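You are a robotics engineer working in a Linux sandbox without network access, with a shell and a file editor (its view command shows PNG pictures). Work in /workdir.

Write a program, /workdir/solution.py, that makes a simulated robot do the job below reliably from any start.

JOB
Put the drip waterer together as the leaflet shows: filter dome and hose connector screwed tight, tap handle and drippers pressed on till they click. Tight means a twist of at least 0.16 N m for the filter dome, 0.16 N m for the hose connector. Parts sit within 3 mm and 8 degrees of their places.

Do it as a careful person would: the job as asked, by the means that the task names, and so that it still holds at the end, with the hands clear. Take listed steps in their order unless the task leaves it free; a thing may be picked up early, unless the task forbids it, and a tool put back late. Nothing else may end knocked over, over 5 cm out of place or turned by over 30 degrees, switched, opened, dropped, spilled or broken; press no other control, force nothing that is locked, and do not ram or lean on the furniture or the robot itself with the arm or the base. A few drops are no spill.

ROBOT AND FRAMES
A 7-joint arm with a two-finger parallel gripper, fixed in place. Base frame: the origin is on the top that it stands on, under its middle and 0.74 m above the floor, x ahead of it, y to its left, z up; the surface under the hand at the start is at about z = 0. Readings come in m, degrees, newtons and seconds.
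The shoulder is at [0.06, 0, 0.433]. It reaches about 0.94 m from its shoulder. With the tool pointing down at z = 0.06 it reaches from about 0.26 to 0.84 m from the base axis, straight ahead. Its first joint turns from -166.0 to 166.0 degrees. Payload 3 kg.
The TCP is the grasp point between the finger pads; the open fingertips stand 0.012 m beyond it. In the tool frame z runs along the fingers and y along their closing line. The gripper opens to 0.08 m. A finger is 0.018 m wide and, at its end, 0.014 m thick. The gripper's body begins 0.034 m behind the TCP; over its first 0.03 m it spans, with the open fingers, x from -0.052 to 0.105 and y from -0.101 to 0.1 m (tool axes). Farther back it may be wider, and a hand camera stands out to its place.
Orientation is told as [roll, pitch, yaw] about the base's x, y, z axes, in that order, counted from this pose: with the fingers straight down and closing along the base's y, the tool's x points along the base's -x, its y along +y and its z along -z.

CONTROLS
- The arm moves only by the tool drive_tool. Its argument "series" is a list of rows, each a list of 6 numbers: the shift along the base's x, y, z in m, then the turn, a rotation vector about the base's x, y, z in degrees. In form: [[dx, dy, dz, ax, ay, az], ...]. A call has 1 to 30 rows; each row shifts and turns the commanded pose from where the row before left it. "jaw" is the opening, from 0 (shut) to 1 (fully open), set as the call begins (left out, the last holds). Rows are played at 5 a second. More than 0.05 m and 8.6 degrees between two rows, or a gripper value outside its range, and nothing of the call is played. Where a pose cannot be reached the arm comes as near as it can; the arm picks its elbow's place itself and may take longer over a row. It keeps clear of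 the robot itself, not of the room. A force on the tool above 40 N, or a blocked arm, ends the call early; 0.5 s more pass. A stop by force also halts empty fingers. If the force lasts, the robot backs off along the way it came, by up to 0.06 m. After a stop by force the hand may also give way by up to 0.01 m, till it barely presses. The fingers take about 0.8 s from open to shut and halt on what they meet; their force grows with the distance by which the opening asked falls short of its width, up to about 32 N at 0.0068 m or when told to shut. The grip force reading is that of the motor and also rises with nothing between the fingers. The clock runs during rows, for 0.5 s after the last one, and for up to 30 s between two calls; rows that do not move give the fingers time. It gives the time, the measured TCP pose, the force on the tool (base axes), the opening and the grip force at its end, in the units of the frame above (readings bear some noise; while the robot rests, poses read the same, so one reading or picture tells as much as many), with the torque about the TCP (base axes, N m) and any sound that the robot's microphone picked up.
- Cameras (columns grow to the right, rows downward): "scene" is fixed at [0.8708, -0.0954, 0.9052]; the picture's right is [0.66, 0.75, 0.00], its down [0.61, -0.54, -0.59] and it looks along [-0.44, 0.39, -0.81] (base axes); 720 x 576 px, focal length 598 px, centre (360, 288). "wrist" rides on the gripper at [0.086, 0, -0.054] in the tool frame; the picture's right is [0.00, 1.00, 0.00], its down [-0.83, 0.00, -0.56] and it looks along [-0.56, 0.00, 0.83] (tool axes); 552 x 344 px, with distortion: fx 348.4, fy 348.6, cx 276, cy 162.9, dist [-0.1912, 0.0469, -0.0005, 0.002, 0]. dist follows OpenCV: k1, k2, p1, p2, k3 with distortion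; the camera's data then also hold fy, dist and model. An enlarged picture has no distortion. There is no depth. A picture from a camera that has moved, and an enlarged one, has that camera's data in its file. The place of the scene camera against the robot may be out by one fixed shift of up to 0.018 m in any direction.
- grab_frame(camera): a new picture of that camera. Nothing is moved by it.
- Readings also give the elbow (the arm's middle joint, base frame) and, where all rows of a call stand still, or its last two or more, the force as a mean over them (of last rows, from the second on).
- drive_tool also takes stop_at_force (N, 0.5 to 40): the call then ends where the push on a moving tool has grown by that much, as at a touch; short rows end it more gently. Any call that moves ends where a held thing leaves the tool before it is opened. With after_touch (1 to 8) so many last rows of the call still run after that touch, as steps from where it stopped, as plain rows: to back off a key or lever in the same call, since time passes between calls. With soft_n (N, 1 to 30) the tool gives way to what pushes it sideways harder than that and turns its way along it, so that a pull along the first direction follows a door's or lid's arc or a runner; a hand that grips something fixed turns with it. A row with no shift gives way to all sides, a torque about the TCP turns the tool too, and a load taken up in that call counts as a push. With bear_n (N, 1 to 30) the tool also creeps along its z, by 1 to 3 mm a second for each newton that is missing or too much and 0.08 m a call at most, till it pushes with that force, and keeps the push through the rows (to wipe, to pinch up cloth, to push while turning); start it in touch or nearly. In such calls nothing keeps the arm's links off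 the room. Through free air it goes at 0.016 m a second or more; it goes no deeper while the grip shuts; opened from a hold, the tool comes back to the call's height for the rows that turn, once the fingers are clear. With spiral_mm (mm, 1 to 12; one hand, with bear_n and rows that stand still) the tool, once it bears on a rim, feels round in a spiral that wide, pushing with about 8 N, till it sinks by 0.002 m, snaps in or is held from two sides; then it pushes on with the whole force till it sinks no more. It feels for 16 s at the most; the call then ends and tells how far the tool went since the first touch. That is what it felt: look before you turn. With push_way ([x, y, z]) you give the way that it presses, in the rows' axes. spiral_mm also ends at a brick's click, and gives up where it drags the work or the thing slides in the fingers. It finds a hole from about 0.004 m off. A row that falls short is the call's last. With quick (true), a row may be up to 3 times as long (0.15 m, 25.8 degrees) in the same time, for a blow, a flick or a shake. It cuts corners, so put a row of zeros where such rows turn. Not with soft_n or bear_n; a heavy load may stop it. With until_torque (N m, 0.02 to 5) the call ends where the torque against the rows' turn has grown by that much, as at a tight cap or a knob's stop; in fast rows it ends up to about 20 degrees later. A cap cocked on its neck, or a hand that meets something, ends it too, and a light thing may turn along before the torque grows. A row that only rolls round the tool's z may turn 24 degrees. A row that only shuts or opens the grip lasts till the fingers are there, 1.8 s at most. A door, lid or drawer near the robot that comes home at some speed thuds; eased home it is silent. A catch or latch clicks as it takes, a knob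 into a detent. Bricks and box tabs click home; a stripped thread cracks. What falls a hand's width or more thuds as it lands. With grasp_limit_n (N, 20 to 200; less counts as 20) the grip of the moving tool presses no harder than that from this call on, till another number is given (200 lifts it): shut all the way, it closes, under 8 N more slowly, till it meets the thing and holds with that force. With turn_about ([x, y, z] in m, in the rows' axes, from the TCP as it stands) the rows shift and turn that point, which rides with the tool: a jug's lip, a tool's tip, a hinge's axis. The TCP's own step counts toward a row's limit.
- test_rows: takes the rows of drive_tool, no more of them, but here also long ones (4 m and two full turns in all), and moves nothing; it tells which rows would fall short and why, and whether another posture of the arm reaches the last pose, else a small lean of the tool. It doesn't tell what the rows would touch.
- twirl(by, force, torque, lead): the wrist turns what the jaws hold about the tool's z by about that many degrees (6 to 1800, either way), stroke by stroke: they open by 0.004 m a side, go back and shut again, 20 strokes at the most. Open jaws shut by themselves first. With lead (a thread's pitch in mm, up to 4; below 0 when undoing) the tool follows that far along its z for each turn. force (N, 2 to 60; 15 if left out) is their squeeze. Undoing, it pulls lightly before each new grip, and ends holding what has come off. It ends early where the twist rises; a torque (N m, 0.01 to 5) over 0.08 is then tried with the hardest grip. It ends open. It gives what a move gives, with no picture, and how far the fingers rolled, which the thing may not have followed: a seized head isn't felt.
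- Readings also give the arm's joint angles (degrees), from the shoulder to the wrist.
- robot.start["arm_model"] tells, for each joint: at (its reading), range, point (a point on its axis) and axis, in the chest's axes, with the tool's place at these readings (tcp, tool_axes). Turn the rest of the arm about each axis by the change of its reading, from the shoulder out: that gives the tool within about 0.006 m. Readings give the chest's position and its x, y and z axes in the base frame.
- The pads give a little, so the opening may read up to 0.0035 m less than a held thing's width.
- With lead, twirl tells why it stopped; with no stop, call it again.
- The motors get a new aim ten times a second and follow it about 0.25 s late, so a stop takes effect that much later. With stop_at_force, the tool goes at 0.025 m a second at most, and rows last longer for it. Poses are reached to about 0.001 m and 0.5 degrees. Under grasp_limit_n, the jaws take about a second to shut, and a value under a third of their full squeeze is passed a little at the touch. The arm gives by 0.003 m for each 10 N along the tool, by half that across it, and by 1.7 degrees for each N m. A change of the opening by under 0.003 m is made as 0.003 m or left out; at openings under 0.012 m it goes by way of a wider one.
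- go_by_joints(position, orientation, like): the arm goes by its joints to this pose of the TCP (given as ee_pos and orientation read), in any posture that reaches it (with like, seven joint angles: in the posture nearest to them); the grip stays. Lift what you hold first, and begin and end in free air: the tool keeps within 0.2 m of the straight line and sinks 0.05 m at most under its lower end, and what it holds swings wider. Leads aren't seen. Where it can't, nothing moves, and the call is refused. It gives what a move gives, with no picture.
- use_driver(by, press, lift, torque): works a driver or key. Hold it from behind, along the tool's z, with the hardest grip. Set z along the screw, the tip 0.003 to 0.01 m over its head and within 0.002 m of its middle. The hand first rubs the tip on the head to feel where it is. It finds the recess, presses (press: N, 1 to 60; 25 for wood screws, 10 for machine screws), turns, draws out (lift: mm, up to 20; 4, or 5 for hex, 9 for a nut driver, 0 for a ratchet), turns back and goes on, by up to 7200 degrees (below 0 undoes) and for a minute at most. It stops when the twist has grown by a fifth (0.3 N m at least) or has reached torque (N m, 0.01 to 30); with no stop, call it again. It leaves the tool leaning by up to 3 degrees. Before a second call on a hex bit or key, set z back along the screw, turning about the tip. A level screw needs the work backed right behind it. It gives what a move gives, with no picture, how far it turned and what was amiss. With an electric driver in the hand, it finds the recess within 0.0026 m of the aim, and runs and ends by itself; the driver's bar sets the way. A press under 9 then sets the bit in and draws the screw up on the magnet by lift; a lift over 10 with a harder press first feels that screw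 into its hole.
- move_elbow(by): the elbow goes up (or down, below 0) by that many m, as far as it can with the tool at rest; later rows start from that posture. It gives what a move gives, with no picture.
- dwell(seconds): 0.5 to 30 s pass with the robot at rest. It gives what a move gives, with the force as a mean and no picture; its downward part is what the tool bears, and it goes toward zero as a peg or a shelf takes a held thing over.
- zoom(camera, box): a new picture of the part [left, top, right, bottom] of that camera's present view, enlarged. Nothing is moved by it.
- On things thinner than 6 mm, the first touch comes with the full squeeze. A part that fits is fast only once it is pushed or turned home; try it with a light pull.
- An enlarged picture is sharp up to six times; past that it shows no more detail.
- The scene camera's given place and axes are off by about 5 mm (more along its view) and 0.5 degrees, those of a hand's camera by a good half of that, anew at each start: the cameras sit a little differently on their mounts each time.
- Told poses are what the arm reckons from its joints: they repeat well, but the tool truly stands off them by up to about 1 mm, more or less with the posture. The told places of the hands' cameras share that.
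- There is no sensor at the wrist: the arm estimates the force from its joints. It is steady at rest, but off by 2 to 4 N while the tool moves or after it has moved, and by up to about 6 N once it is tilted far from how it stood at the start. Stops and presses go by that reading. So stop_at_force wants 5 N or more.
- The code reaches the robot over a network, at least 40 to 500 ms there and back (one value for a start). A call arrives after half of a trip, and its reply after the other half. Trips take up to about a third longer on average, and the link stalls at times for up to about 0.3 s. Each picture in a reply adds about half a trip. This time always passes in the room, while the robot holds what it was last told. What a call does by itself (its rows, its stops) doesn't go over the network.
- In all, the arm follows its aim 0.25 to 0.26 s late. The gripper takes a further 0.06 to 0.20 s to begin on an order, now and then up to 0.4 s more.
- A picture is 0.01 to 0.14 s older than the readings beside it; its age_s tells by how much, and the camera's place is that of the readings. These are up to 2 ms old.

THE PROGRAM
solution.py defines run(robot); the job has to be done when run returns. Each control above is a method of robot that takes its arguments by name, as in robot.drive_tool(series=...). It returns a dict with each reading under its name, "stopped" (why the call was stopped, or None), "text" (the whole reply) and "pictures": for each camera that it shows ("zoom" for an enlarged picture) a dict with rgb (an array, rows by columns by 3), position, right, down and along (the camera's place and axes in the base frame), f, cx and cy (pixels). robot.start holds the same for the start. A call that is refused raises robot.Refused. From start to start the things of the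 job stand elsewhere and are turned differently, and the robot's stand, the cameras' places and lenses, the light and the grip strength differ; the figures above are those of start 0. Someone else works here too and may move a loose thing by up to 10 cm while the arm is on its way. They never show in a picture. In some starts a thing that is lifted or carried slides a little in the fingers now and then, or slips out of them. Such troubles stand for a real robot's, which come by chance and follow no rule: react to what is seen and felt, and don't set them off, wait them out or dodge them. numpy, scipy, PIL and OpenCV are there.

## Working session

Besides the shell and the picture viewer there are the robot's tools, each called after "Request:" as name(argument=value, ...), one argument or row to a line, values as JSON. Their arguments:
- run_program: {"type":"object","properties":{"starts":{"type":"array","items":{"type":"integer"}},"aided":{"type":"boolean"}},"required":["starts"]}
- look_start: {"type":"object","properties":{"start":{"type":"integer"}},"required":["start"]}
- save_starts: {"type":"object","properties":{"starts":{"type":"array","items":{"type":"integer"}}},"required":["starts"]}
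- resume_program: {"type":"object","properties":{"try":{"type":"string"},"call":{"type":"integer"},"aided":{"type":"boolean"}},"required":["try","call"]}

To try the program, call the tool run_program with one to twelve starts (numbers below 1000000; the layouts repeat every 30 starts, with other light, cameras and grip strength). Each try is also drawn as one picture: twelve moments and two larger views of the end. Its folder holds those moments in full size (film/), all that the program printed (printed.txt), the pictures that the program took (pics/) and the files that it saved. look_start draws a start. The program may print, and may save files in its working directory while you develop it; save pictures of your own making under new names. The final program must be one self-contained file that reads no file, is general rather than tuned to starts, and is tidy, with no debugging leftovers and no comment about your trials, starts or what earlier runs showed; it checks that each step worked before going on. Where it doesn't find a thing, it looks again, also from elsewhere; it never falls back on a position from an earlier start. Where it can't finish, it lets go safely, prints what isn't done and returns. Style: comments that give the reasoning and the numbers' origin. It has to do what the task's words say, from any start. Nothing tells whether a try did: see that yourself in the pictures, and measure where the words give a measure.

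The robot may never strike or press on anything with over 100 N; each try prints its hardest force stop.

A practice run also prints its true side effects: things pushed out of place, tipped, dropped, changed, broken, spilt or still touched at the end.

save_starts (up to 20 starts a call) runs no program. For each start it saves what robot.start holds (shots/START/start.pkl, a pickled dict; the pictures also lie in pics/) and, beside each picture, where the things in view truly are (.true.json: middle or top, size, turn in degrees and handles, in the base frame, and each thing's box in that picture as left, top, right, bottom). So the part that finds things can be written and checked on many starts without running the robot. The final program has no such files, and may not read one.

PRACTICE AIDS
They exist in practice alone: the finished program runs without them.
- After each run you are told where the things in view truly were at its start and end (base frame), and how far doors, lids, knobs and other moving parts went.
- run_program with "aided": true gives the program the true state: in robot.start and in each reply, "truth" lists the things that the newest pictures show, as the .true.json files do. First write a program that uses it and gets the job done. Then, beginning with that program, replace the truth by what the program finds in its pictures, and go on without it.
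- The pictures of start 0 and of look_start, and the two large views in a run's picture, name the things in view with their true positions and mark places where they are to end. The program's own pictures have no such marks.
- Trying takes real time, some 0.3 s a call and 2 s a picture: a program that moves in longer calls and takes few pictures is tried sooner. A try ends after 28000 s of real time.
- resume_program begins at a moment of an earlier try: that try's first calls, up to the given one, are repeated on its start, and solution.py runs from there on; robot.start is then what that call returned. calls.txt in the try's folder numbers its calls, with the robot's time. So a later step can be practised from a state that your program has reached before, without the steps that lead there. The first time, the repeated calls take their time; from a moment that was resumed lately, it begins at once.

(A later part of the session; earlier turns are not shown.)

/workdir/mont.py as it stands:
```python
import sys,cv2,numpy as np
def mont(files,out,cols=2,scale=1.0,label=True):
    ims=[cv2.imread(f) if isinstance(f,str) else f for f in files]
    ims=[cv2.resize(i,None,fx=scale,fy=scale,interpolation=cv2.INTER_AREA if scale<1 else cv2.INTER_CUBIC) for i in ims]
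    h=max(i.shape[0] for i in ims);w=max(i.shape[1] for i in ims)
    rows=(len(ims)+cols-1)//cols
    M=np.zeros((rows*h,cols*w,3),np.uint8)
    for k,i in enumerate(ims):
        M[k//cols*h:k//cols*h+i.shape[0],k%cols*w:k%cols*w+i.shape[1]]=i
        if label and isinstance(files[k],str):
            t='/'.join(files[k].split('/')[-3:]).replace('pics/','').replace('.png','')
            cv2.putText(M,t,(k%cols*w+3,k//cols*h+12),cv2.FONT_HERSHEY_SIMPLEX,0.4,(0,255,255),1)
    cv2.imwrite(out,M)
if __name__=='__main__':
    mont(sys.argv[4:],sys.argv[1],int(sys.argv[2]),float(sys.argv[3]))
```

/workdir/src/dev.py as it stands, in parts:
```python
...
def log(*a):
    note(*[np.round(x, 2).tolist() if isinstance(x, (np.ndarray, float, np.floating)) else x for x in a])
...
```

Request:
run_program(
  starts=[4,5,6,7,8,9],
)

```text
start 4: the program ran to its end; ended at 1400 s after 839 calls; force stops 0; side effects: none; picture: runs/022_start4/film.png
truly, at the start (base frame, m): sealing ring middle [0.19, 0.37, 0.021], turned 0.0 degrees; filter cartridge middle [0.079, 0.368, 0.032], turned 16.0 degrees; filter dome middle [0.12, 0.29, 0.038], turned 0.0 degrees; hose connector middle [0.497, 0.158, 0.021], turned 17.0 degrees; tap handle middle [0.583, 0.129, 0.01], turned 130.0 degrees; red dripper middle [0.808, 0.396, 0.018], turned 47.0 degrees; black dripper middle [0.676, 0.39, 0.018], turned 63.0 degrees; green dripper middle [0.675, 0.45, 0.018], turned -23.0 degrees; white dripper middle [0.667, 0.294, 0.018], turned 29.0 degrees; drip manifold middle [0.44, 0.31, 0.039], turned 0.0 degrees; watering board middle [0.44, 0.315, 0.009], turned 0.0 degrees
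truly, at the end (base frame, m): sealing ring middle [0.42, 0.309, 0.056], turned 90.0 degrees; filter dome middle [0.42, 0.309, 0.088], turned -142.0 degrees; hose connector middle [0.295, 0.309, 0.072], turned 70.0 degrees; tap handle middle [0.352, 0.309, 0.07], turned 0.0 degrees; red dripper middle [0.486, 0.309, 0.067], turned -85.0 degrees; black dripper middle [0.521, 0.309, 0.067], turned -32.0 degrees; green dripper middle [0.556, 0.309, 0.067], turned -83.0 degrees; white dripper middle [0.591, 0.309, 0.067], turned -57.0 degrees; drip manifold middle [0.44, 0.309, 0.039], turned 0.0 degrees; watering board middle [0.441, 0.315, 0.009], turned 0.0 degrees; waterer leaflet middle [0.44, 0.585, 0.134], turned 0.0 degrees
the filter dome does not go on; trying again
the spot for the hose connector is no longer free; trying again
The drip waterer is put together.

start 5: the program ran to its end; ended at 1199 s after 838 calls; force stops 0; side effects: none; picture: runs/022_start5/film.png
truly, at the start (base frame, m): sealing ring middle [0.37, 0.61, 0.021], turned -90.0 degrees; filter cartridge middle [0.426, 0.585, 0.032], turned -106.0 degrees; filter dome middle [0.427, 0.68, 0.038], turned 12.0 degrees; hose connector middle [0.173, 0.441, 0.021], turned -9.0 degrees; tap handle middle [0.11, 0.383, 0.014], turned 111.0 degrees; red dripper middle [0.413, 0.095, 0.018], turned -166.0 degrees; black dripper middle [0.39, 0.054, 0.018], turned 35.0 degrees; green dripper middle [0.311, 0.034, 0.018], turned -151.0 degrees; white dripper middle [0.453, 0.159, 0.018], turned 112.0 degrees; drip manifold middle [0.31, 0.36, 0.039], turned -90.0 degrees; watering board middle [0.315, 0.36, 0.009], turned -90.0 degrees; waterer leaflet middle [0.585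, 0.36, 0.134], turned -90.0 degrees
truly, at the end (base frame, m): sealing ring middle [0.31, 0.382, 0.056], turned 179.0 degrees; filter dome middle [0.31, 0.381, 0.088], turned 63.0 degrees; hose connector middle [0.311, 0.506, 0.072], turned 30.0 degrees; tap handle middle [0.31, 0.449, 0.07], turned 89.0 degrees; red dripper middle [0.31, 0.315, 0.067], turned -146.0 degrees; black dripper middle [0.31, 0.28, 0.067], turned 110.0 degrees; green dripper middle [0.31, 0.245, 0.067], turned 144.0 degrees; white dripper middle [0.31, 0.21, 0.067], turned -174.0 degrees; drip manifold middle [0.31, 0.361, 0.039], turned -90.0 degrees; watering board middle [0.315, 0.361, 0.009], turned -90.0 degrees; waterer leaflet middle [0.585, 0.36, 0.134], turned -90.0 degrees
The drip waterer is put together.

start 6: the program ran to its end; ended at 1448 s after 1020 calls; force stops 0; side effects: none; picture: runs/022_start6/film.png
truly, at the start (base frame, m): sealing ring middle [0.19, 0.37, 0.021], turned 0.0 degrees; filter cartridge middle [0.044, 0.302, 0.032], turned -36.0 degrees; filter dome middle [0.082, 0.368, 0.038], turned 127.0 degrees; hose connector middle [0.385, 0.12, 0.013], turned 22.0 degrees; tap handle middle [0.568, 0.144, 0.014], turned -29.0 degrees; red dripper middle [0.713, 0.252, 0.018], turned -105.0 degrees; black dripper middle [0.702, 0.358, 0.018], turned 82.0 degrees; green dripper middle [0.721, 0.403, 0.018], turned -24.0 degrees; white dripper middle [0.824, 0.252, 0.018], turned 98.0 degrees; waterer leaflet middle [0.44, 0.586, 0.134], turned 0.0 degrees; drip manifold middle [0.44, 0.31, 0.039], turned 0.0 degrees; watering board middle [0.44, 0.315, 0.009], turned 0.0 degrees
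truly, at the end (base frame, m): sealing ring middle [0.42, 0.311, 0.056], turned 87.0 degrees; filter dome middle [0.421, 0.311, 0.088], turned -2.0 degrees; hose connector middle [0.296, 0.311, 0.072], turned -14.0 degrees; tap handle middle [0.353, 0.311, 0.07], turned 0.0 degrees; red dripper middle [0.487, 0.31, 0.067], turned -83.0 degrees; black dripper middle [0.522, 0.31, 0.067], turned -124.0 degrees; green dripper middle [0.557, 0.31, 0.067], turned -154.0 degrees; white dripper middle [0.592, 0.31, 0.067], turned 91.0 degrees; drip manifold middle [0.441, 0.311, 0.039], turned 0.0 degrees; watering board middle [0.44, 0.315, 0.009], turned 0.0 degrees; waterer leaflet middle [0.44, 0.586, 0.134], turned 0.0 degrees
the arm was stopped on its way: the held thing left the tool; the commanded pose is now the measured one; trying again
things have moved round the black dripper; trying again
the arm was stopped on its way: the held thing left the tool; the commanded pose is now the measured one; trying again
the white dripper has slipped out; trying again
The drip waterer is put together.

start 7: the program ran to its end; ended at 1046 s after 817 calls; force stops 0; side effects: none; picture: runs/022_start7/film.png
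truly, at the start (base frame, m): sealing ring middle [0.622, 0.099, 0.021], turned -135.0 degrees; filter cartridge middle [0.682, 0.059, 0.032], turned -121.0 degrees; filter dome middle [0.671, 0.17, 0.038], turned 5.0 degrees; hose connector middle [0.325, 0.143, 0.013], turned -132.0 degrees; tap handle middle [0.456, 0.248, 0.015], turned -44.0 degrees; red dripper middle [0.254, -0.327, 0.018], turned 44.0 degrees; black dripper middle [0.101, -0.267, 0.018], turned 35.0 degrees; green dripper middle [0.376, -0.273, 0.018], turned 176.0 degrees; white dripper middle [0.173, -0.29, 0.018], turned 65.0 degrees; drip manifold middle [0.403, -0.035, 0.039], turned -135.0 degrees; watering board middle [0.407, -0.039, 0.009], turned -135.0 degrees
truly, at the end (base frame, m): sealing ring middle [0.417, -0.022, 0.056], turned 136.0 degrees; filter dome middle [0.418, -0.022, 0.088], turned -86.0 degrees; hose connector middle [0.506, 0.067, 0.072], turned 25.0 degrees; tap handle middle [0.466, 0.026, 0.07], turned 45.0 degrees; red dripper middle [0.371, -0.068, 0.067], turned 38.0 degrees; black dripper middle [0.346, -0.093, 0.067], turned -18.0 degrees; green dripper middle [0.322, -0.118, 0.067], turned -37.0 degrees; white dripper middle [0.297, -0.142, 0.067], turned -100.0 degrees; drip manifold middle [0.404, -0.036, 0.039], turned -135.0 degrees; watering board middle [0.407, -0.039, 0.009], turned -135.0 degrees; waterer leaflet middle [0.598, -0.23, 0.134], turned -135.0 degrees
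the spot for the hose connector is no longer free; trying again
The drip waterer is put together.

start 8: the program ran to its end; ended at 1421 s after 873 calls; force stops 0; side effects: none; picture: runs/022_start8/film.png
truly, at the start (base frame, m): filter cartridge middle [0.133, 0.275, 0.032], turned -28.0 degrees; filter dome middle [0.105, 0.412, 0.038], turned -31.0 degrees; hose connector middle [0.289, 0.164, 0.021], turned -80.0 degrees; tap handle middle [0.505, 0.143, 0.014], turned -83.0 degrees; red dripper middle [0.804, 0.249, 0.018], turned -89.0 degrees; black dripper middle [0.669, 0.398, 0.018], turned -94.0 degrees; green dripper middle [0.798, 0.3, 0.018], turned -31.0 degrees; white dripper middle [0.699, 0.453, 0.018], turned -120.0 degrees; drip manifold middle [0.44, 0.31, 0.039], turned 0.0 degrees; watering board middle [0.44, 0.315, 0.009], turned 0.0 degrees; waterer leaflet middle [0.44, 0.585, 0.134], turned 0.0 degrees
truly, at the end (base frame, m): sealing ring middle [0.421, 0.311, 0.056], turned 90.0 degrees; filter dome middle [0.421, 0.311, 0.088], turned -102.0 degrees; hose connector middle [0.296, 0.311, 0.072], turned -52.0 degrees; tap handle middle [0.353, 0.311, 0.07], turned 179.0 degrees; red dripper middle [0.487, 0.311, 0.067], turned 21.0 degrees; black dripper middle [0.522, 0.311, 0.067], turned -97.0 degrees; green dripper middle [0.557, 0.311, 0.067], turned -19.0 degrees; white dripper middle [0.592, 0.311, 0.067], turned -112.0 degrees; drip manifold middle [0.441, 0.311, 0.039], turned 0.0 degrees; watering board middle [0.441, 0.315, 0.009], turned 0.0 degrees; waterer leaflet middle [0.44, 0.585, 0.134], turned 0.0 degrees
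the fingers met something before the white dripper; trying again
The drip waterer is put together.

start 9: the program ran to its end; ended at 389 s after 346 calls; force stops 0; side effects: none; picture: runs/022_start9/film.png
truly, at the start (base frame, m): sealing ring middle [0.09, 0.37, 0.021], turned 0.0 degrees; filter cartridge middle [0.112, 0.308, 0.032], turned -25.0 degrees; filter dome middle [0.015, 0.4, 0.038], turned 174.0 degrees; hose connector middle [0.41, 0.195, 0.021], turned -113.0 degrees; tap handle middle [0.472, 0.146, 0.015], turned -95.0 degrees; red dripper middle [0.652, 0.283, 0.018], turned -108.0 degrees; black dripper middle [0.615, 0.442, 0.018], turned -159.0 degrees; green dripper middle [0.39, 0.455, 0.018], turned 98.0 degrees; white dripper middle [0.709, 0.384, 0.018], turned 98.0 degrees; drip manifold middle [0.34, 0.31, 0.039], turned 0.0 degrees; watering board middle [0.34, 0.315, 0.009], turned 0.0 degrees; waterer leaflet middle [0.34, 0.585, 0.134], turned 0.0 degrees
truly, at the end (base frame, m): sealing ring middle [0.32, 0.31, 0.057], turned -177.0 degrees; filter cartridge middle [0.321, 0.309, 0.078], turned -157.0 degrees; filter dome middle [-0.034, 0.432, 0.033], turned -129.0 degrees; hose connector middle [0.412, 0.194, 0.021], turned -87.0 degrees; tap handle middle [0.472, 0.145, 0.015], turned -96.0 degrees; red dripper middle [0.649, 0.284, 0.018], turned 153.0 degrees; black dripper middle [0.617, 0.438, 0.018], turned -66.0 degrees; green dripper middle [0.386, 0.454, 0.018], turned -166.0 degrees; white dripper middle [0.706, 0.383, 0.018], turned -166.0 degrees; waterer leaflet middle [0.34, 0.585, 0.134], turned 0.0 degrees
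the arm was stopped on its way: the held thing left the tool; the commanded pose is now the measured one; trying again
the arm was stopped on its way: the held thing left the tool; the commanded pose is now the measured one; trying again
things have moved round the filter dome; trying again
go_by_joints was refused: it found no way there; nothing moved; trying again
things have moved round the filter dome; trying again
things have moved round the filter dome; trying again
things have moved round the filter dome; trying again
things have moved round the filter dome; trying again
things have moved round the filter dome; trying again
Stopped: the filter dome could not be fitted. Not fitted: filter dome, hose connector, tap handle, red dripper, black dripper, green dripper, white dripper
```

```bash
cd /workdir; awk '/STATE done2/{p=1} p{print}' runs/022_start9/log.txt | grep -v "dwell" | awk '!/go_by/ || /left the tool/' | sed -e "s/'push_way': \[0, 0, -1\]//; s/, /,/g; s/0\.0,/0,/g" | grep -v "jaw': 1.0" | cut -c1-200 | head -90
```

```text
STATE done2 clock 208.5
   guess filter dome 0.99 [0.88,0.88] [14.34,399.87,39.17] 0.51
   guess filter dome 0.82 [0.46,0.11] [12.95,400.75,30.62] 90.52
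   guess filter dome 0.82 [0.15,0.4] [14.63,400.33,29.97] 92.57
   guess filter dome 0.77 [0.43,0.1] [13.44,402.24,30.55] 91.91
   guess filter dome 0.77 [0.28,0.13] [5.6,404.2,31.33] 96.07
located filter dome [14.34,399.87,39.17] tilt 0.51 heading 118.14
take filter dome x None 0.51 0.33 0
   . 218.3 drive [0,0,0,0,0,0.0] {'jaw': 0.75} [13.9,380.8,140.6] [0.1,0.1,90.0] F [-0.7,-1.1,-0.2] T [-0.01,-0.03,0.04] w 60.0 0.1  
recheck [0.86,0.88,0.91] [0.06,0.08,-0.19,-0.01,-0.18,-0.42]
   . 222.6 drive [-0.2,-0.2,-32.0,0.1,-0.2,-0.2]  [14.2,400.2,56.6] [-0.3,0.5,124.5] F [-0.9,-0.3,1.1] T [-0.03,-0.02,0.07] w 60.0 0.1  
   . 225.0 drive [0,-0.2,-7.6,-0.2,0.1,-0.1] {'stop_at_force': 7} [14.2,399.7,49.5] [-0.3,0.5,124.5] F [-0.3,-0.4,0.3] T [-0.03,-0.05,-0.01] w 60.0 0.1  
pick error [0.26,0.22,-0.52,0.22,-0.11,-0.14]
   . 226.7 drive [0,0,0,0,0,0.0] {'jaw': 0,'grasp_limit_n': 200} [14.0,399.5,49.4] [0.2,0.6,124.6] F [0,-0.6,0.3] T [-0.08,-0.02,0.15] w 45.8 35.4  
   . 227.8 drive [0,0,20,0,0,0.0]  [14.1,399.6,69.0] [0.2,0.6,124.6] F [-0.3,-0.3,-2.5] T [0.03,0.02,0.05] w 45.8 34.5  
in hand filter dome 1.0 [-0.4,0.4,0.34,-0.16,-1.83,0.47]
   . 230.7 go_by dq 2.5  [158.6,397.5,124.3] [0.1,0.8,109.3] F [1.2,-0.3,-0.5] T [-0.14,0.11,-0.01] w 3.2 0.1 the held thing left the tool; the commanded pose is now the measured one 
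TROUBLE the arm was stopped on its way: the held thing left the tool; the commanded pose is now the measured one
   . 231.9 drive [0,0,0,0,0,0.0] {'jaw': 0.6625} [157.4,397.7,124.0] [0.2,0.8,109.4] F [0.8,1.0,0.4] T [-0.25,0.25,0.12] w 53.4 0.0  
   . 234.5 drive [-0,0.4,25.0,0,0,0.0] {'stop_at_force': 25} [157.6,397.1,148.5] [0.2,0.8,109.4] F [-0.5,-0.2,-0.6] T [-0.18,0.04,0.11] w 53.4 0.0  
   moved: filter dome [158.44,396.94,113.43] [148.6,440.13,32.31] 0.59
   guess filter dome 0.89 [0.12,0.41] [151.31,439.21,38.1] 5.8
   guess filter dome 0.85 [0.75,0.78] [151.84,443.54,33.24] 93.06
   guess filter dome 0.77 [0.17,0.36] [141.96,434.89,31.7] 95.55
   guess filter dome 0.77 [0.8,0.75] [152.02,443.57,33.19] 94.16
   guess filter dome 0.76 [0.88,0.68] [151.52,443.8,33.16] 93.42
located filter dome [151.84,443.54,33.24] tilt 93.06 heading 44.61
take filter dome x (95,0) 6.94 0.41 0
   . 247.5 drive [0,0,0,0,0,0.0] {'jaw': 0.75} [167.3,451.2,135.0] [-0.1,0.2,-150.0] F [0.2,-1.6,-0.3] T [0.07,0,0.18] w 60.0 0.1  
recheck [0.83,0.75,0.82] [0.12,-0.38,-0.13,0.88,1.02,0.32]
   . 256.9 drive [2.6,2.5,-31.8,0.7,0.9,0.4]  [158.2,449.4,40.4] [1.0,-7.0,44.8] F [-0.5,-2.0,0.7] T [0,0.05,0.09] w 60.0 0.0  
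   . 259.2 drive [0.7,1.0,-7.9,0.1,0.4,0.0] {'stop_at_force': 7} [158.6,450.2,33.1] [1.3,-6.6,44.8] F [0,-2.4,-0.2] T [0.13,-0.05,0.15] w 60.0 0.1  
pick error [0.24,0.09,-0.63,0.05,0.23,-0.02]
   . 260.9 drive [0,0,0,0,0,0.0] {'jaw': 0,'grasp_limit_n': 200} [158.5,450.2,33.1] [1.3,-6.6,44.8] F [0.1,-2.7,-0.1] T [0.14,-0.05,0.15] w 45.1 34.8  
   . 262.6 drive [0,0,20,0,0,0.0]  [158.9,450.6,52.8] [1.3,-6.6,44.8] F [-1.1,-1.2,-0.4] T [0.06,0.06,0.02] w 42.2 33.8  
in hand filter dome 0.87 [-3.58,-0.63,19.86,-0.16,1.1,-1.45]
route room [-0.61,23.74]
in hand filter dome 0.92 [-1.19,0.33,-0.07,-0,0.45,-0.07]
   . 270.9 drive [0,0,-18.8,0,0,0.0]  [-23.4,452.2,58.4] [-0.2,-5.8,139.9] F [-0.1,-1.0,-0.6] T [0.03,0.1,0.12] w 42.1 34.3  
   . 273.1 drive [0,-0.1,-7.5,0,0,0.0] {'stop_at_force': 5} [-23.2,451.8,53.1] [-0.2,-5.8,139.9] F [-0.8,-0.7,0.1] T [-0.15,-0.06,0.14] w 42.1 33.7 stopped in row 8: the force on the tool changed by a
put 8.67 95.53
   . 274.1 drive [0,0,0,0,0,0.0] {'jaw': 0.75} [-23.2,451.8,53.0] [-0.2,-5.8,139.9] F [-0.8,-0.3,-0.2] T [-0.18,-0.04,0.14] w 60.1 0.2  
   . 276.5 drive [3.0,-2.7,39.8,0,0,0.0]  [-20.4,449.3,93.0] [-0.2,-5.8,139.9] F [-0.8,-0.9,-2.0] T [0.06,-0.01,0.04] w 60.1 0.1  
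   guess filter dome 0.81 [0.58,0.72] [-35.51,431.9,33.38] 94.67
   guess filter dome 0.79 [0.24,0.1] [-28.01,425.97,43.98] 6.39
   guess filter dome 0.77 [0.58,0.67] [-35.57,431.88,33.27] 94.75
   guess filter dome 0.75 [0.33,0.27] [-32.92,428.41,26.11] 90.17
   guess filter dome 0.74 [0.19,0.24] [-29.64,428.23,29.31] 91.06
located filter dome [-35.51,431.9,33.38] tilt 94.67 heading 137.47
take filter dome x (0,0) 38.67 1.65 0
   . 283.4 drive [0,0,0,0,0,0.0] {'jaw': 0.75} [-21.6,429.9,134.9] [0.2,0.3,90.0] F [1.3,-2.1,-0.3] T [0.14,0.17,0.05] w 60.0 0.2  
recheck [0.59,0.71,0.25] [0.43,-0.05,-0.46,5.02,-4.18,0.5]
TROUBLE things have moved round the filter dome
   . 289.4 drive [-11.5,10.6,19.5,0,0,0.0] {'stop_at_force': 25} [-73.1,466.6,83.5] [-0.1,38.6,137.4] F [0.9,-1.9,0.7] T [0.11,0.07,0.2] w 60.0 0.0  
   guess filter dome 0.85 [0.62,0.69] [-35.13,432.77,31.67] 95.32
   guess filter dome 0.79 [0.23,0.15] [-29.12,428.98,37.97] 0.97
   guess filter dome 0.77 [0.42,0.68] [-36.06,432.14,32.64] 91.28
   guess filter dome 0.74 [0.62,0.72] [-35.15,432.72,31.57] 95.3
   guess filter dome 0.74 [0.35,0.23] [-31.93,430.66,27.34] 90.14
located filter dome [-35.13,432.77,31.67] tilt 95.32 heading 137.48
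take filter dome x (0,0) 51.32 1.81 0
   . 298.3 drive [0,0,0,0,0,0.0] {'jaw': 0.75} [-45.7,415.4,135.6] [-0.2,0,60.2] F [-0.1,-0.7,0.8] T [-0.1,-0.11,0.07] w 60.0 0.1  
   . 302.5 drive [-5.6,7.1,23.3,0,0,0.0] {'stop_at_force': 25} [-79.4,448.2,115.1] [-11.8,17.5,93.2] F [1.0,-2.0,-1.1] T [-0.04,0.13,0.13] w 60.0 0.0  
   guess filter dome 0.84 [0.08,0.25] [-28.99,426.02,39.96] 1.95
   guess filter dome 0.82 [0.49,0.6] [-35.92,432.45,30.96] 95.46
   guess filter dome 0.77 [0.5,0.6] [-35.91,432.48,30.91] 95.46
   guess filter dome 0.76 [0.39,0.35] [-31.92,428.62,26.69] 93.98
   guess filter dome 0.75 [0.26,0.37] [-31.35,429.98,26.4] 91.21
located filter dome [-35.91,432.48,30.91] tilt 95.46 heading 137.65
take filter dome x (0,0) 47.46 1.63 0
   . 310.1 drive [0,0,0,0,0,0.0] {'jaw': 0.75} [-18.4,423.3,133.7] [0,0.2,150.1] F [0.1,-0.9,-0.2] T [-0.09,0.05,0.11] w 60.0 0.0  
recheck [0.66,0.57,0.26] [0.83,-0.17,1.3,-0.43,1.57,-0.34]
TROUBLE things have moved round the filter dome
   . 317.1 drive [-13.6,12.4,17.0,0,0,0.0] {'stop_at_force': 25} [-78.4,472.1,74.6] [0.1,47.3,137.8] F [2.2,-2.5,-0.3] T [0.01,0.18,0.31] w 60.0 0.2  
route room [-4.67,52.0]
   guess filter dome 0.85 [0.61,0.72] [-35.18,432.6,31.22] 95.39
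   guess filter dome 0.79 [0.23,0.16] [-29.29,428.96,37.49] 1.12
   guess filter dome 0.77 [0.44,0.66] [-35.99,432.16,32.34] 91.4
   guess filter dome 0.74 [0.34,0.2] [-32.08,430.46,27.84] 90.86
   guess filter dome 0.74 [0.62,0.75] [-35.06,432.72,31.52] 95.32
located filter dome [-35.18,432.6,31.22] tilt 95.39 heading 137.43
take filter dome x (0,0) 51.39 1.71 0
   . 327.3 drive [0,0,0,0,0,0.0] {'jaw': 0.75} [-45.7,415.6,133.2] [-0.1,0,59.9] F [0.1,-1.7,-0.6] T [0.04,-0.05,0.09] w 60.0 0.1  
recheck [0.57,0.69,0.27] [0.05,-0.28,1.15,3.88,-2.41,0.64]
TROUBLE things have moved round the filter dome
   . 334.5 drive [-14.4,13.2,15.6,0,0,0.0] {'stop_at_force': 25} [-79.9,474.2,70.6] [-0.2,51.3,137.2] F [3.0,-1.1,-0.7] T [-0.26,0.14,0.14] w 60.0 0.1  
route room [-5.33,52.0]
   guess filter dome 0.85 [0.61,0.7] [-35.2,432.74,31.37] 95.35
   guess filter dome 0.8 [0.23,0.17] [-29.25,429.09,37.96] 1.11
   guess filter dome 0.77 [0.42,0.69] [-35.95,431.72,33.44] 92.03
```

```bash
cd /workdir && cat dm.py; ls runs/022_start9 | grep dbg_ | grep -i dome | tr '\n' ' '; grep -n "TROUBLE\|STATE" runs/022_start9/log.txt | cut -c1-120
```

```text
import glob,sys
from mont import mont
# python dm.py run [pattern|!pattern] [from] [to] -> v/a.png
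f=sorted(glob.glob(f'runs/{sys.argv[1]}/dbg*.jpg')); pat=sys.argv[2] if len(sys.argv)>2 else ''
n=lambda x:int(x.split('dbg_')[1][:3])
f=[x for x in f if ((pat[1:] not in x) if pat[:1]=='!' else any(p in x for p in pat.split('|')))]
if len(sys.argv)>3: f=[x for x in f if int(sys.argv[3])<=n(x)<=int(sys.argv[4])]
print(len(f)); mont(f,'v/a.png',4 if len(f)>6 else 3 if len(f)>4 else 2,0.6 if len(f)>6 else 0.8,False)
dbg_027_refine_filter_dome.jpg dbg_028_refine_filter_dome.jpg dbg_029_refine_filter_dome.jpg dbg_030_refine_filter_dome.jpg dbg_031_refine_filter_dome.jpg dbg_032_refine_filter_dome.jpg dbg_033_held_filter_dome.jpg dbg_034_refine_filter_dome.jpg dbg_035_refine_filter_dome.jpg dbg_036_refine_filter_dome.jpg dbg_037_refine_filter_dome.jpg dbg_038_refine_filter_dome.jpg dbg_039_refine_filter_dome.jpg dbg_040_held_filter_dome.jpg dbg_041_held_filter_dome.jpg dbg_042_refine_filter_dome.jpg dbg_043_refine_filter_dome.jpg dbg_044_refine_filter_dome.jpg dbg_045_refine_filter_dome.jpg dbg_046_refine_filter_dome.jpg dbg_047_refine_filter_dome.jpg dbg_048_refine_filter_dome.jpg dbg_049_refine_filter_dome.jpg dbg_050_refine_filter_dome.jpg dbg_051_refine_filter_dome.jpg dbg_052_refine_filter_dome.jpg dbg_053_refine_filter_dome.jpg dbg_054_refine_filter_dome.jpg dbg_055_refine_filter_dome.jpg dbg_056_refine_filter_dome.jpg dbg_057_refine_filter_dome.jpg dbg_058_refine_filter_dome.jpg dbg_059_refine_filter_dome.jpg dbg_060_refine_filter_dome.jpg dbg_061_refine_filter_dome.jpg dbg_062_refine_filter_dome.jpg dbg_063_refine_filter_dome.jpg dbg_064_refine_filter_dome.jpg dbg_065_refine_filter_dome.jpg dbg_066_refine_filter_dome.jpg dbg_067_refine_filter_dome.jpg dbg_068_refine_filter_dome.jpg dbg_069_refine_filter_dome.jpg dbg_070_refine_filter_dome.jpg dbg_071_refine_filter_dome.jpg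 dbg_072_refine_filter_dome.jpg dbg_073_refine_filter_dome.jpg dbg_074_refine_filter_dome.jpg dbg_075_refine_filter_dome.jpg dbg_076_refine_filter_dome.jpg dbg_077_refine_filter_dome.jpg dbg_078_refine_filter_dome.jpg dbg_079_refine_filter_dome.jpg dbg_080_refine_filter_dome.jpg dbg_081_refine_filter_dome.jpg dbg_082_refine_filter_dome.jpg 57:TROUBLE the arm was stopped on its way: the held thing left the tool; the commanded pose is now the measured one
118:STATE hover0 clock 146.2
126:STATE done1 clock 153.4
158:STATE hover1 clock 180.5
179:STATE done2 clock 208.5
204:TROUBLE the arm was stopped on its way: the held thing left the tool; the commanded pose is now the measured one
262:TROUBLE things have moved round the filter dome
278:TROUBLE go_by_joints was refused: it found no way there; nothing moved
296:TROUBLE things have moved round the filter dome
317:TROUBLE things have moved round the filter dome
337:TROUBLE things have moved round the filter dome
356:TROUBLE things have moved round the filter dome
376:TROUBLE things have moved round the filter dome
```

```bash
cd /workdir && python -c "
from mont import mont
import glob
f=[glob.glob(f'runs/022_start9/dbg_{n:03d}*.jpg')[0] for n in (33,39,40,41,42,47,53,58,64)]
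mont(f,'v/a.png',3,0.75,False)"
```

```text
(no output)
```

View /workdir/v/a.png

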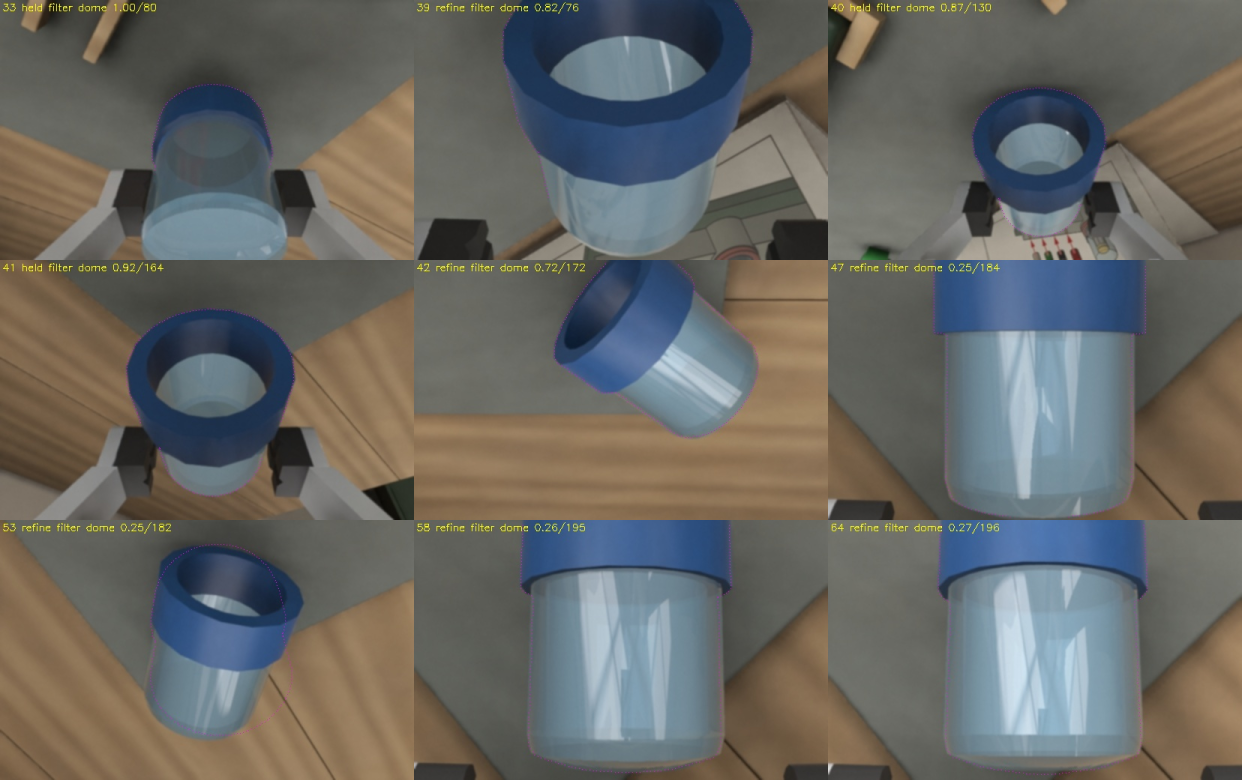

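```bash
cd /workdir && cat > ctx.sh <<'EOF'
#!/bin/bash
# ctx.sh run pattern before after
grep -v "dwell" runs/$1/log.txt | awk '!/go_by/ || /left the tool|stopped/' | grep -v "jaw': 1.0" | sed -e "s/'push_way': \[0, 0, -1\]//; s/, /,/g; s/0\.0,/0,/g; s/stopped in row \([0-9]*\): the force on the tool changed.*/F-stop/; s/stopped in row \([0-9]*\): the torque.*/T-stop/" | grep -m${5:-1} -B$3 -A$4 "$2" | cut -c1-${6:-190}
EOF
chmod +x ctx.sh; ./ctx.sh 022_start4 "does not go on" 14 16; echo; ./ctx.sh 022_start4 "no longer free" 9 3; echo; ./ctx.sh 022_start7 "no longer free" 8 3; echo; ./ctx.sh 022_start8 "met something" 9 12
```

```text
seat [0.07,0.09,-0.05] 0.78 73
STATE hover2 clock 217.1
   . 219.7 drive [0.1,1.1,-10.4,-0.1,-0.2,0.0] {'stop_at_force': 10} [419.8,311.4,150.7] [1.0,2.0,105.2] F [0.3,-1.2,2.0] T [0.06,-0.08,0.14] w 45.4 38.1  
   . 224.3 drive [0.7,-0.3,-35.6,-0.1,-0.2,0.0] {'stop_at_force': 8} [419.8,311.6,114.7] [0.6,2.3,105.2] F [-0.8,-0.6,1.6] T [0.15,-0.02,0.02] w 45.4 38.1  
   . 226.4 drive [0.7,-0.5,-14.6,0.1,0.3,-0.0] {'stop_at_force': 5} [419.9,311.6,110.8] [0.6,2.3,105.2] F [-0.5,-0.9,2.3] T [0.23,-0.08,0.04] w 45.4 36.7 F-stop
touch 10.7
   . 228.9 drive [0,0,0,0,0,0.0] {'bear_n': 6,} [420.3,311.8,110.7] [0.6,2.2,105.2] F [-1.1,-1.6,5.0] T [0.26,-0.07,0.07] w 45.4 36.7  
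bear 10.6
   . 246.1 drive [0,0,0,0,0,0.0] {'bear_n': 10,,'spiral_mm': 4} [419.4,309.1,109.5] [0,1.7,102.6] F [-6.2,-0.8,9.8] T [0.34,-0.15,-0.06] w 45.4 37.0  ['the tool went since the first touch: [
spiral 9.4 
   . 248.3 drive [0,0,51.6,-0.6,0.7,2.6] {'stop_at_force': 16} [419.4,308.8,109.6] [0,1.7,102.8] F [-3.4,1.0,2.4] T [0.09,-0.05,-0.03] w 45.4 37.1 F-stop
lift off 9.5
   . 254.6 drive [0,0.3,51.5,-0.6,0.7,2.4] {'stop_at_force': 16} [420.9,307.7,162.2] [0.9,2.2,105.4] F [-0.6,0.5,-0.5] T [0.09,-0.06,-0.07] w 45.4 36.9  
lift off 62.1
TROUBLE the filter dome does not go on
   . 257.5 drive [0.1,1.0,25.0,0,0,0.0] {'stop_at_force': 25} [421.1,309.2,187.2] [0.9,2.2,105.4] F [-1.2,0.6,-0.1] T [-0.06,-0.11,-0.07] w 45.4 37.1  
in hand filter dome 0.9 [-1.9,-0.07,0.4,-0.07,-2.63,0.3]
   . 265.8 drive [0,0,-17.4,0,0,0.0]  [411.7,185.3,57.5] [0.9,2.1,60.1] F [-0.9,-1.8,1.3] T [0.24,-0.14,0.03] w 45.0 36.8  
   . 268.5 drive [-0.2,0,-7.4,-0.1,0,0.0] {'stop_at_force': 5} [411.2,185.3,51.4] [0.8,2.1,60.1] F [-1.4,-1.6,4.6] T [0.24,-0.19,-0.01] w 45.0 37.1  
put 7.74 2.66
   . 269.9 drive [0,0,0,0,0,0.0] {'jaw': 0.75} [411.3,185.3,50.2] [0.8,2.1,60.1] F [-0.5,-1.1,2.5] T [0.22,-0.13,0.05] w 60.1 0.0  
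   . 273.0 drive [1.2,1.0,40,0,0,0.0]  [412.5,185.5,90.7] [0.8,2.1,60.1] F [-0.3,-2.0,-0.8] T [0.2,-0.08,-0.08] w 60.1 0.1  
   guess filter dome 0.99 [0.89,0.88] [410.2,185.19,39.38] 0.37
   guess filter dome 0.83 [0.5,0.1] [411.15,186.6,30.11] 91.01
   guess filter dome 0.82 [0.08,0.38] [410.91,185.79,30.27] 94.55
   guess filter dome 0.77 [0.17,0.46] [412.05,183.81,29.65] 88.68
   guess filter dome 0.77 [0.45,0.13] [412.98,186.71,29.87] 86.71
located filter dome [410.2,185.19,39.38] tilt 0.37 heading 15.73
take filter dome x None 0.37 0.51 0
   . 283.6 drive [0,0,0,0,0,0.0] {'jaw': 0.75} [390.3,185.5,139.9] [0.1,0.5,-0.1] F [0.8,-0.1,-0.1] T [0.07,0.03,-0.02] w 60.1 0.0  
recheck [0.9,0.88,0.69] [0.32,0.5,-0.29,-0.12,-0.1,0.46]

   . 506.7 drive [0,0,0,0,0,0.0] {'jaw': 0.5625} [484.9,170.7,116.2] [-0.1,0.2,-29.8] F [0.4,-1.3,0.8] T [0.31,-0.08,-0.05] w 44.6 0.0  
recheck [0.85,0.78,0.77] [-0.24,-0.22,-0.22,2.55,5.6,-2.1]
   . 517.4 drive [-8.8,-21.9,-22.6,2.7,5.6,-2.3]  [497.5,157.6,31.1] [9.1,47.2,69.9] F [-0.3,1.2,1.7] T [0.12,-0.13,0.2] w 44.6 0.0  
   . 520.1 drive [-2.7,-5.1,-5.1,-0,-0,0.3] {'stop_at_force': 7} [496.0,153.0,25.8] [9.1,47.2,70.4] F [-0.8,-0.8,2.3] T [0.28,-0.16,0.15] w 44.6 0.1  
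pick error [-0.72,-0.86,-0.62,0.12,0.01,-0.14]
   . 521.9 drive [0,0,0,0,0,0.0] {'jaw': 0,'grasp_limit_n': 200} [495.9,153.1,25.9] [9.1,47.2,70.4] F [-0.9,-1.1,2.6] T [0.3,-0.19,0.16] w 30.2 37.6  
   . 523.4 drive [0,0,20,0,0,0.0]  [495.5,153.0,46.2] [9.1,47.2,70.4] F [-0.9,-1.3,0.0] T [0.17,-0.11,0.15] w 30.2 38.2  
in hand hose connector 0.92 [-0.26,0.1,1.01,0.03,0.09,-0.04]
in hand hose connector 0.84 [-0.86,0.72,-0.61,-0.18,0.64,-0.07]
TROUBLE the spot for the hose connector is no longer free
   . 538.8 drive [13.6,-4.9,20.4,0,0,0.0] {'stop_at_force': 25} [518.2,177.1,76.2] [0.3,-35.3,159.8] F [-1.0,-0.3,-1.1] T [0.14,-0.04,-0.05] w 30.2 37.4  
in hand hose connector 0.81 [0.2,-0.05,0.09,0.01,-0.37,-0.26]
   . 545.6 drive [0,0,-19.1,0,0,0.0]  [445.0,182.1,35.7] [-0.2,-36.0,160.0] F [-1.1,-0.9,2.1] T [0.07,-0.35,-0.14] w 30.2 37.1  

recheck [0.89,0.88,0.66] [0.29,-0.07,0.26,0.12,-0.15,-0.04]
   . 363.7 drive [-4.3,13.5,-27.8,-0,-0.3,-0.0]  [325.6,144.5,28.4] [-0.3,-27.5,108.7] F [-1.3,2.7,-0.3] T [-0.41,-0.14,0.03] w 45.2 0.0  
   . 366.2 drive [-1.9,4.0,-6.9,-0,0.1,-0.0] {'stop_at_force': 7} [323.5,147.8,22.1] [-0.3,-27.4,108.7] F [-0.9,2.1,-1.8] T [-0.4,0,-0.06] w 45.2 0.0  
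pick error [0.21,0.45,-0.79,0.06,0.11,-0.07]
   . 367.4 drive [0,0,0,0,0,0.0] {'jaw': 0,'grasp_limit_n': 200} [323.6,147.7,22.1] [-0.3,-27.4,108.7] F [-1.1,2.3,-1.6] T [-0.43,0,-0.08] w 30.0 34.5  
   . 368.5 drive [0,0,20,0,0,0.0]  [323.2,148.0,41.5] [-0.3,-27.4,108.7] F [-1.0,0.9,-1.3] T [-0.11,0.04,-0.05] w 30.0 34.9  
in hand hose connector 0.67 [-1.12,-0.35,0.11,0.15,-3.18,0.17]
in hand hose connector 0.66 [0.24,-0.1,0.44,-0.02,-0.16,-0.15]
TROUBLE the spot for the hose connector is no longer free
   . 381.8 drive [10.8,18.4,13.1,0,0,0.0] {'stop_at_force': 25} [436.5,184.8,69.8] [0.7,58.5,60.3] F [1.3,0.9,-0.7] T [0.13,0.02,-0.14] w 30.0 34.7  
in hand hose connector 0.69 [0.02,0.64,-0.24,-0.25,0.25,-0.29]
   . 386.9 drive [0,0,-19.2,0,0,0.0]  [492.6,229.4,37.3] [-0.3,58.8,39.6] F [1.1,1.5,-2.2] T [0,0.09,-0.1] w 30.0 35.3  

   guess white dripper 0.66 [0.43,0.42] [701.98,449.79,17.82] 87.95
   guess white dripper 0.64 [0.98,0.92] [701.64,448.23,18.62] 85.83
located white dripper [701.78,448.52,18.17] tilt 87.97 heading -164.26
take white dripper z (89,0) 16.13 5.28 0
   . 1253.5 drive [0,0,0,0,0,0.0] {'jaw': 0.5875} [692.4,431.0,120.2] [0.1,0,60.1] F [1.3,0,-0.5] T [0.06,0.16,0.07] w 46.9 0.1  
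recheck [0.97,0.92,0.93] [0.14,1.22,-0.29,-0.22,2.02,1.09]
   . 1262.3 drive [-2.6,9.4,-30.2,-0.3,1.9,0.8]  [703.1,448.7,39.4] [-3.8,16.1,-74.7] F [0.3,-0.9,-1.1] T [0.06,0,0.03] w 46.9 0.1  ['out of reach,approached as far as the arm can: row 3 (ro
   . 1266.4 drive [-1.5,3.9,-13.8,0.1,0.4,0.5] {'stop_at_force': 7} [698.0,450,28.6] [-4.0,16.1,-74.3] F [0.3,-0.2,-1.3] T [0.03,-0.06,0.16] w 46.9 0.1  
pick error [-0.59,-4.41,-2.99,-0.2,-0.22,-0.01]
TROUBLE the fingers met something before the white dripper
   . 1269.2 drive [3.6,-6.2,24.0,0,0,0.0] {'stop_at_force': 25} [702.1,443.3,52.8] [-3.9,16.2,-74.3] F [0.6,0.6,-1.8] T [0.01,0.13,-0.02] w 46.9 0.0  
   guess white dripper 0.93 [0.95,0.91] [701.81,448.74,18.51] 86.31
   guess white dripper 0.77 [0.23,0.47] [708.12,449.91,25.83] 2.87
   guess white dripper 0.77 [0.69,0.75] [714.66,452.64,17.73] 93.56
   guess white dripper 0.66 [0.28,0.11] [710.73,453.09,17.17] 87.43
   guess white dripper 0.65 [0.32,0.3] [701.92,451.5,17.87] 87.86
located white dripper [701.81,448.74,18.51] tilt 86.31 heading -163.04
take white dripper z (89,0) 40.14 7.49 0
   . 1280.7 drive [0,0,0,0,0,0.0] {'jaw': 0.5875} [684.8,438.7,121.4] [0.1,0.2,30.1] F [0.2,0.2,-0.3] T [0.07,0.16,0.03] w 46.9 0.0  
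recheck [0.95,0.91,0.99] [0.49,0.39,0.24,0.32,0.65,-0.16]
   . 1289.0 drive [-6.9,19.9,-24.1,0.3,0.6,-0.2]  [704.8,444.6,33.2] [-5.4,40.3,-76.8] F [-1.5,-0.4,-2.3] T [0.03,-0.17,-0.17] w 46.9 0.1  
   . 1292.1 drive [-1.9,4.6,-6.5,0,0.1,0.1] {'stop_at_force': 7} [702.5,449.3,27.7] [-5.4,40.3,-76.8] F [-0.5,-0.1,-2.6] T [0,0.06,-0.05] w 46.9 0.0  
```

```bash
cd /workdir && for r in runs/021_start* runs/022_start*; do echo "$r: $(grep -h -A400 'STATE done2' $r/log.txt | grep -E 'located filter dome|in hand filter dome|^touch|^spiral|seated\? filter dome' | head -6 | sed 's/filter dome//; s/heading.*//; s/, /,/g' | cut -c1-62 | tr '\n' '|')"; done; ./ctx.sh 022_start4 "spiral_mm" 0 0 3 700 | cut -c130-; grep -h "^stroke" runs/022_start*/log.txt | awk '{printf "%d:%s ", $2, $4} END{print ""}'
```

```text
runs/021_start0: located  [79.45,390.26,35.56] tilt 0.52 |in hand  0.95 [-0.07,-0.41,-1.99,0.22,-0.04,-0.31]|in hand  0.96 [0.41,0.42,-0.2,-0.19,0.13,-0.12]|touch 8.52|spiral 8.42 stopped in row 8: it sank and bears again,or is he|seated?  [0.55,0.56,-1.38,0.06,-0.29,-0.86] 0.78 183|
runs/021_start2: located  [318.52,42.2,35.84] tilt 0.23 |in hand  0.97 [0.28,-0.22,-3.02,-0.12,0.71,0.64]|in hand  0.96 [0.92,0.09,0.23,0.09,0.61,0.73]|touch 8.33|spiral 8.23 stopped in row 8: it sank and bears again,or is he|seated?  [1.06,0.39,-1.47,0.46,0.02,0.8] 0.79 198|
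runs/021_start3: located  [285.06,216.17,36.06] tilt 0.4 |in hand  0.97 [0.86,-0.01,-1.96,-0.49,1.4,0.32]|in hand  0.97 [-1.04,0.07,0.22,-0.21,0.49,0.03]|touch 8.36|seated?  [0.76,-0.37,-1.49,-0.08,-0.68,-2.03] 0.86 190|touch 5.35|
runs/021_start4: located  [119.53,289.67,35.87] tilt 0.18 |in hand  0.77 [-0.2,0.21,21.18,0.41,2.71,0.02]|in hand  0.84 [2.58,0.02,-2.17,-0.45,1.66,0.46]|in hand  0.84 [-0.01,-0.07,0.29,0.21,1.3,0.48]|touch 8.68|spiral 7.38 |
runs/021_start5: located  [427.57,680.88,35.9] tilt 0.27 |in hand  0.94 [-0.03,-0.37,-1.3,0.29,-0.45,0.15]|in hand  0.9 [1.34,-0.02,-0.86,0.22,0.6,-0.08]|touch 8.51|spiral 8.41 stopped in row 8: it sank and bears again,or is he|seated?  [-1.07,0.06,-1.34,-0.04,-0.15,-1.82] 0.82 186|
runs/021_start6: located  [81.53,367.74,35.98] tilt 0.64 |in hand  0.92 [0.49,0.47,-1.96,-0.2,-0.91,-0.0]|in hand  0.9 [0.56,0.36,-0.24,0.09,0.18,-0.33]|touch 8.69|spiral 8.59 stopped in row 8: it sank and bears again,or is he|seated?  [0.36,0.52,-1.17,0.35,-0.81,-1.72] 0.8 192|
runs/022_start4: located  [120.38,289.98,39.56] tilt 0.04 |in hand  0.96 [-0.86,-0.53,0.89,0.95,-2.14,0.26]|in hand  0.99 [0.67,0.81,0.26,-0.1,-0.15,0.1]|touch 10.7|spiral 9.4 |in hand  0.9 [-1.9,-0.07,0.4,-0.07,-2.63,0.3]|
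runs/022_start5: located  [427.4,680.26,39.13] tilt 0.44 |in hand  0.88 [-0.58,-0.1,1.36,0.36,-0.51,0.11]|in hand  0.97 [0.95,-0.37,-0.41,0.08,0.15,0.02]|touch 8.9|spiral 9.0 stopped in row 8: it sank and bears again,or is hel|seated?  [-0.36,0.6,2.58,-0.49,0.37,0.68] 0.89 185|
runs/022_start6: located  [81.53,367.78,37.47] tilt 1.46 |in hand  1.0 [0.02,0.08,-0.75,-0.16,-0.46,-0.08]|in hand  1.0 [1.06,0.38,-0.35,-0.15,1.13,0.11]|touch 8.99|spiral 8.89 stopped in row 8: it sank and bears again,or is he|seated?  [-0.53,-0.29,2.19,0.02,0.09,-1.4] 0.93 193|
runs/022_start7: located  [671.42,169.79,39.07] tilt 0.65 |in hand  0.94 [-1.31,-0.32,0.89,-0.03,-1.72,-0.04]|in hand  0.98 [-0.13,0.25,-0.72,-0.2,0.21,0.44]|touch 9.42|spiral 9.42 stopped in row 8: it sank and bears again,or is he|seated?  [-0.25,0.12,1.58,-1.37,-0.14,2.35] 0.84 191|
runs/022_start8: located  [105.99,412.3,39.2] tilt 0.59 |in hand  0.88 [-0.81,-0.43,1.88,0.3,-0.68,0.04]|in hand  0.98 [0.48,0.31,-0.82,-0.19,-0.49,0.08]|touch 8.75|spiral 8.45 |seated?  [-0.08,0.39,1.96,-1.22,0.31,0.1] 0.93 188|
runs/022_start9: located  [14.34,399.87,39.17] tilt 0.51 |in hand  1.0 [-0.4,0.4,0.34,-0.16,-1.83,0.47]|located  [151.84,443.54,33.24] tilt 93.06 |in hand  0.87 [-3.58,-0.63,19.86,-0.16,1.1,-1.45]|in hand  0.92 [-1.19,0.33,-0.07,-0.0,0.45,-0.07]|located  [-35.51,431.9,33.38] tilt 94.67 |
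,-0.06] w 45.4 37.0  ['the tool went since the first touch: [-0.0009,-0.0027,-0.0011]']

04,0.07] w 46.1 37.8 stopped in row 8: it sank and bears again,or is held from two sides; the commanded pose is now the measured o ['the tool went since the first touch: [0,0,0.0]']

.06,0.0] w 18.0 38.0 stopped in row 8: it sank and bears again,or is held from two sides; the commanded pose is now the measured o ['the tool went since the first touch: [-0.0009,-0.0009,-0.0013]','heard: snap']
147:-0.01 1118:0.53 1126:0.54 1090:0.35 1105:0.48 1132:0.55 1138:0.57 402:-0.01 1089:0.44 1098:0.43 268:0.03 446:0.01 491:0.01 1093:0.01 1116:0.43 1131:0.51 170:-0.04 225:-0.02 306:0.02 534:0.01 877:0.02 1081:0.28 1088:0.3 38:-0.02 123:0.0 998:0.01 1123:0.45 1126:0.66 357:0.02 668:0.02 1088:0.34 1101:0.44 52:-0.04 230:0.03 934:-0.04 1145:0.59 1148:0.59 42:-0.02 972:-0.01 1066:0.22 1079:0.35 
```

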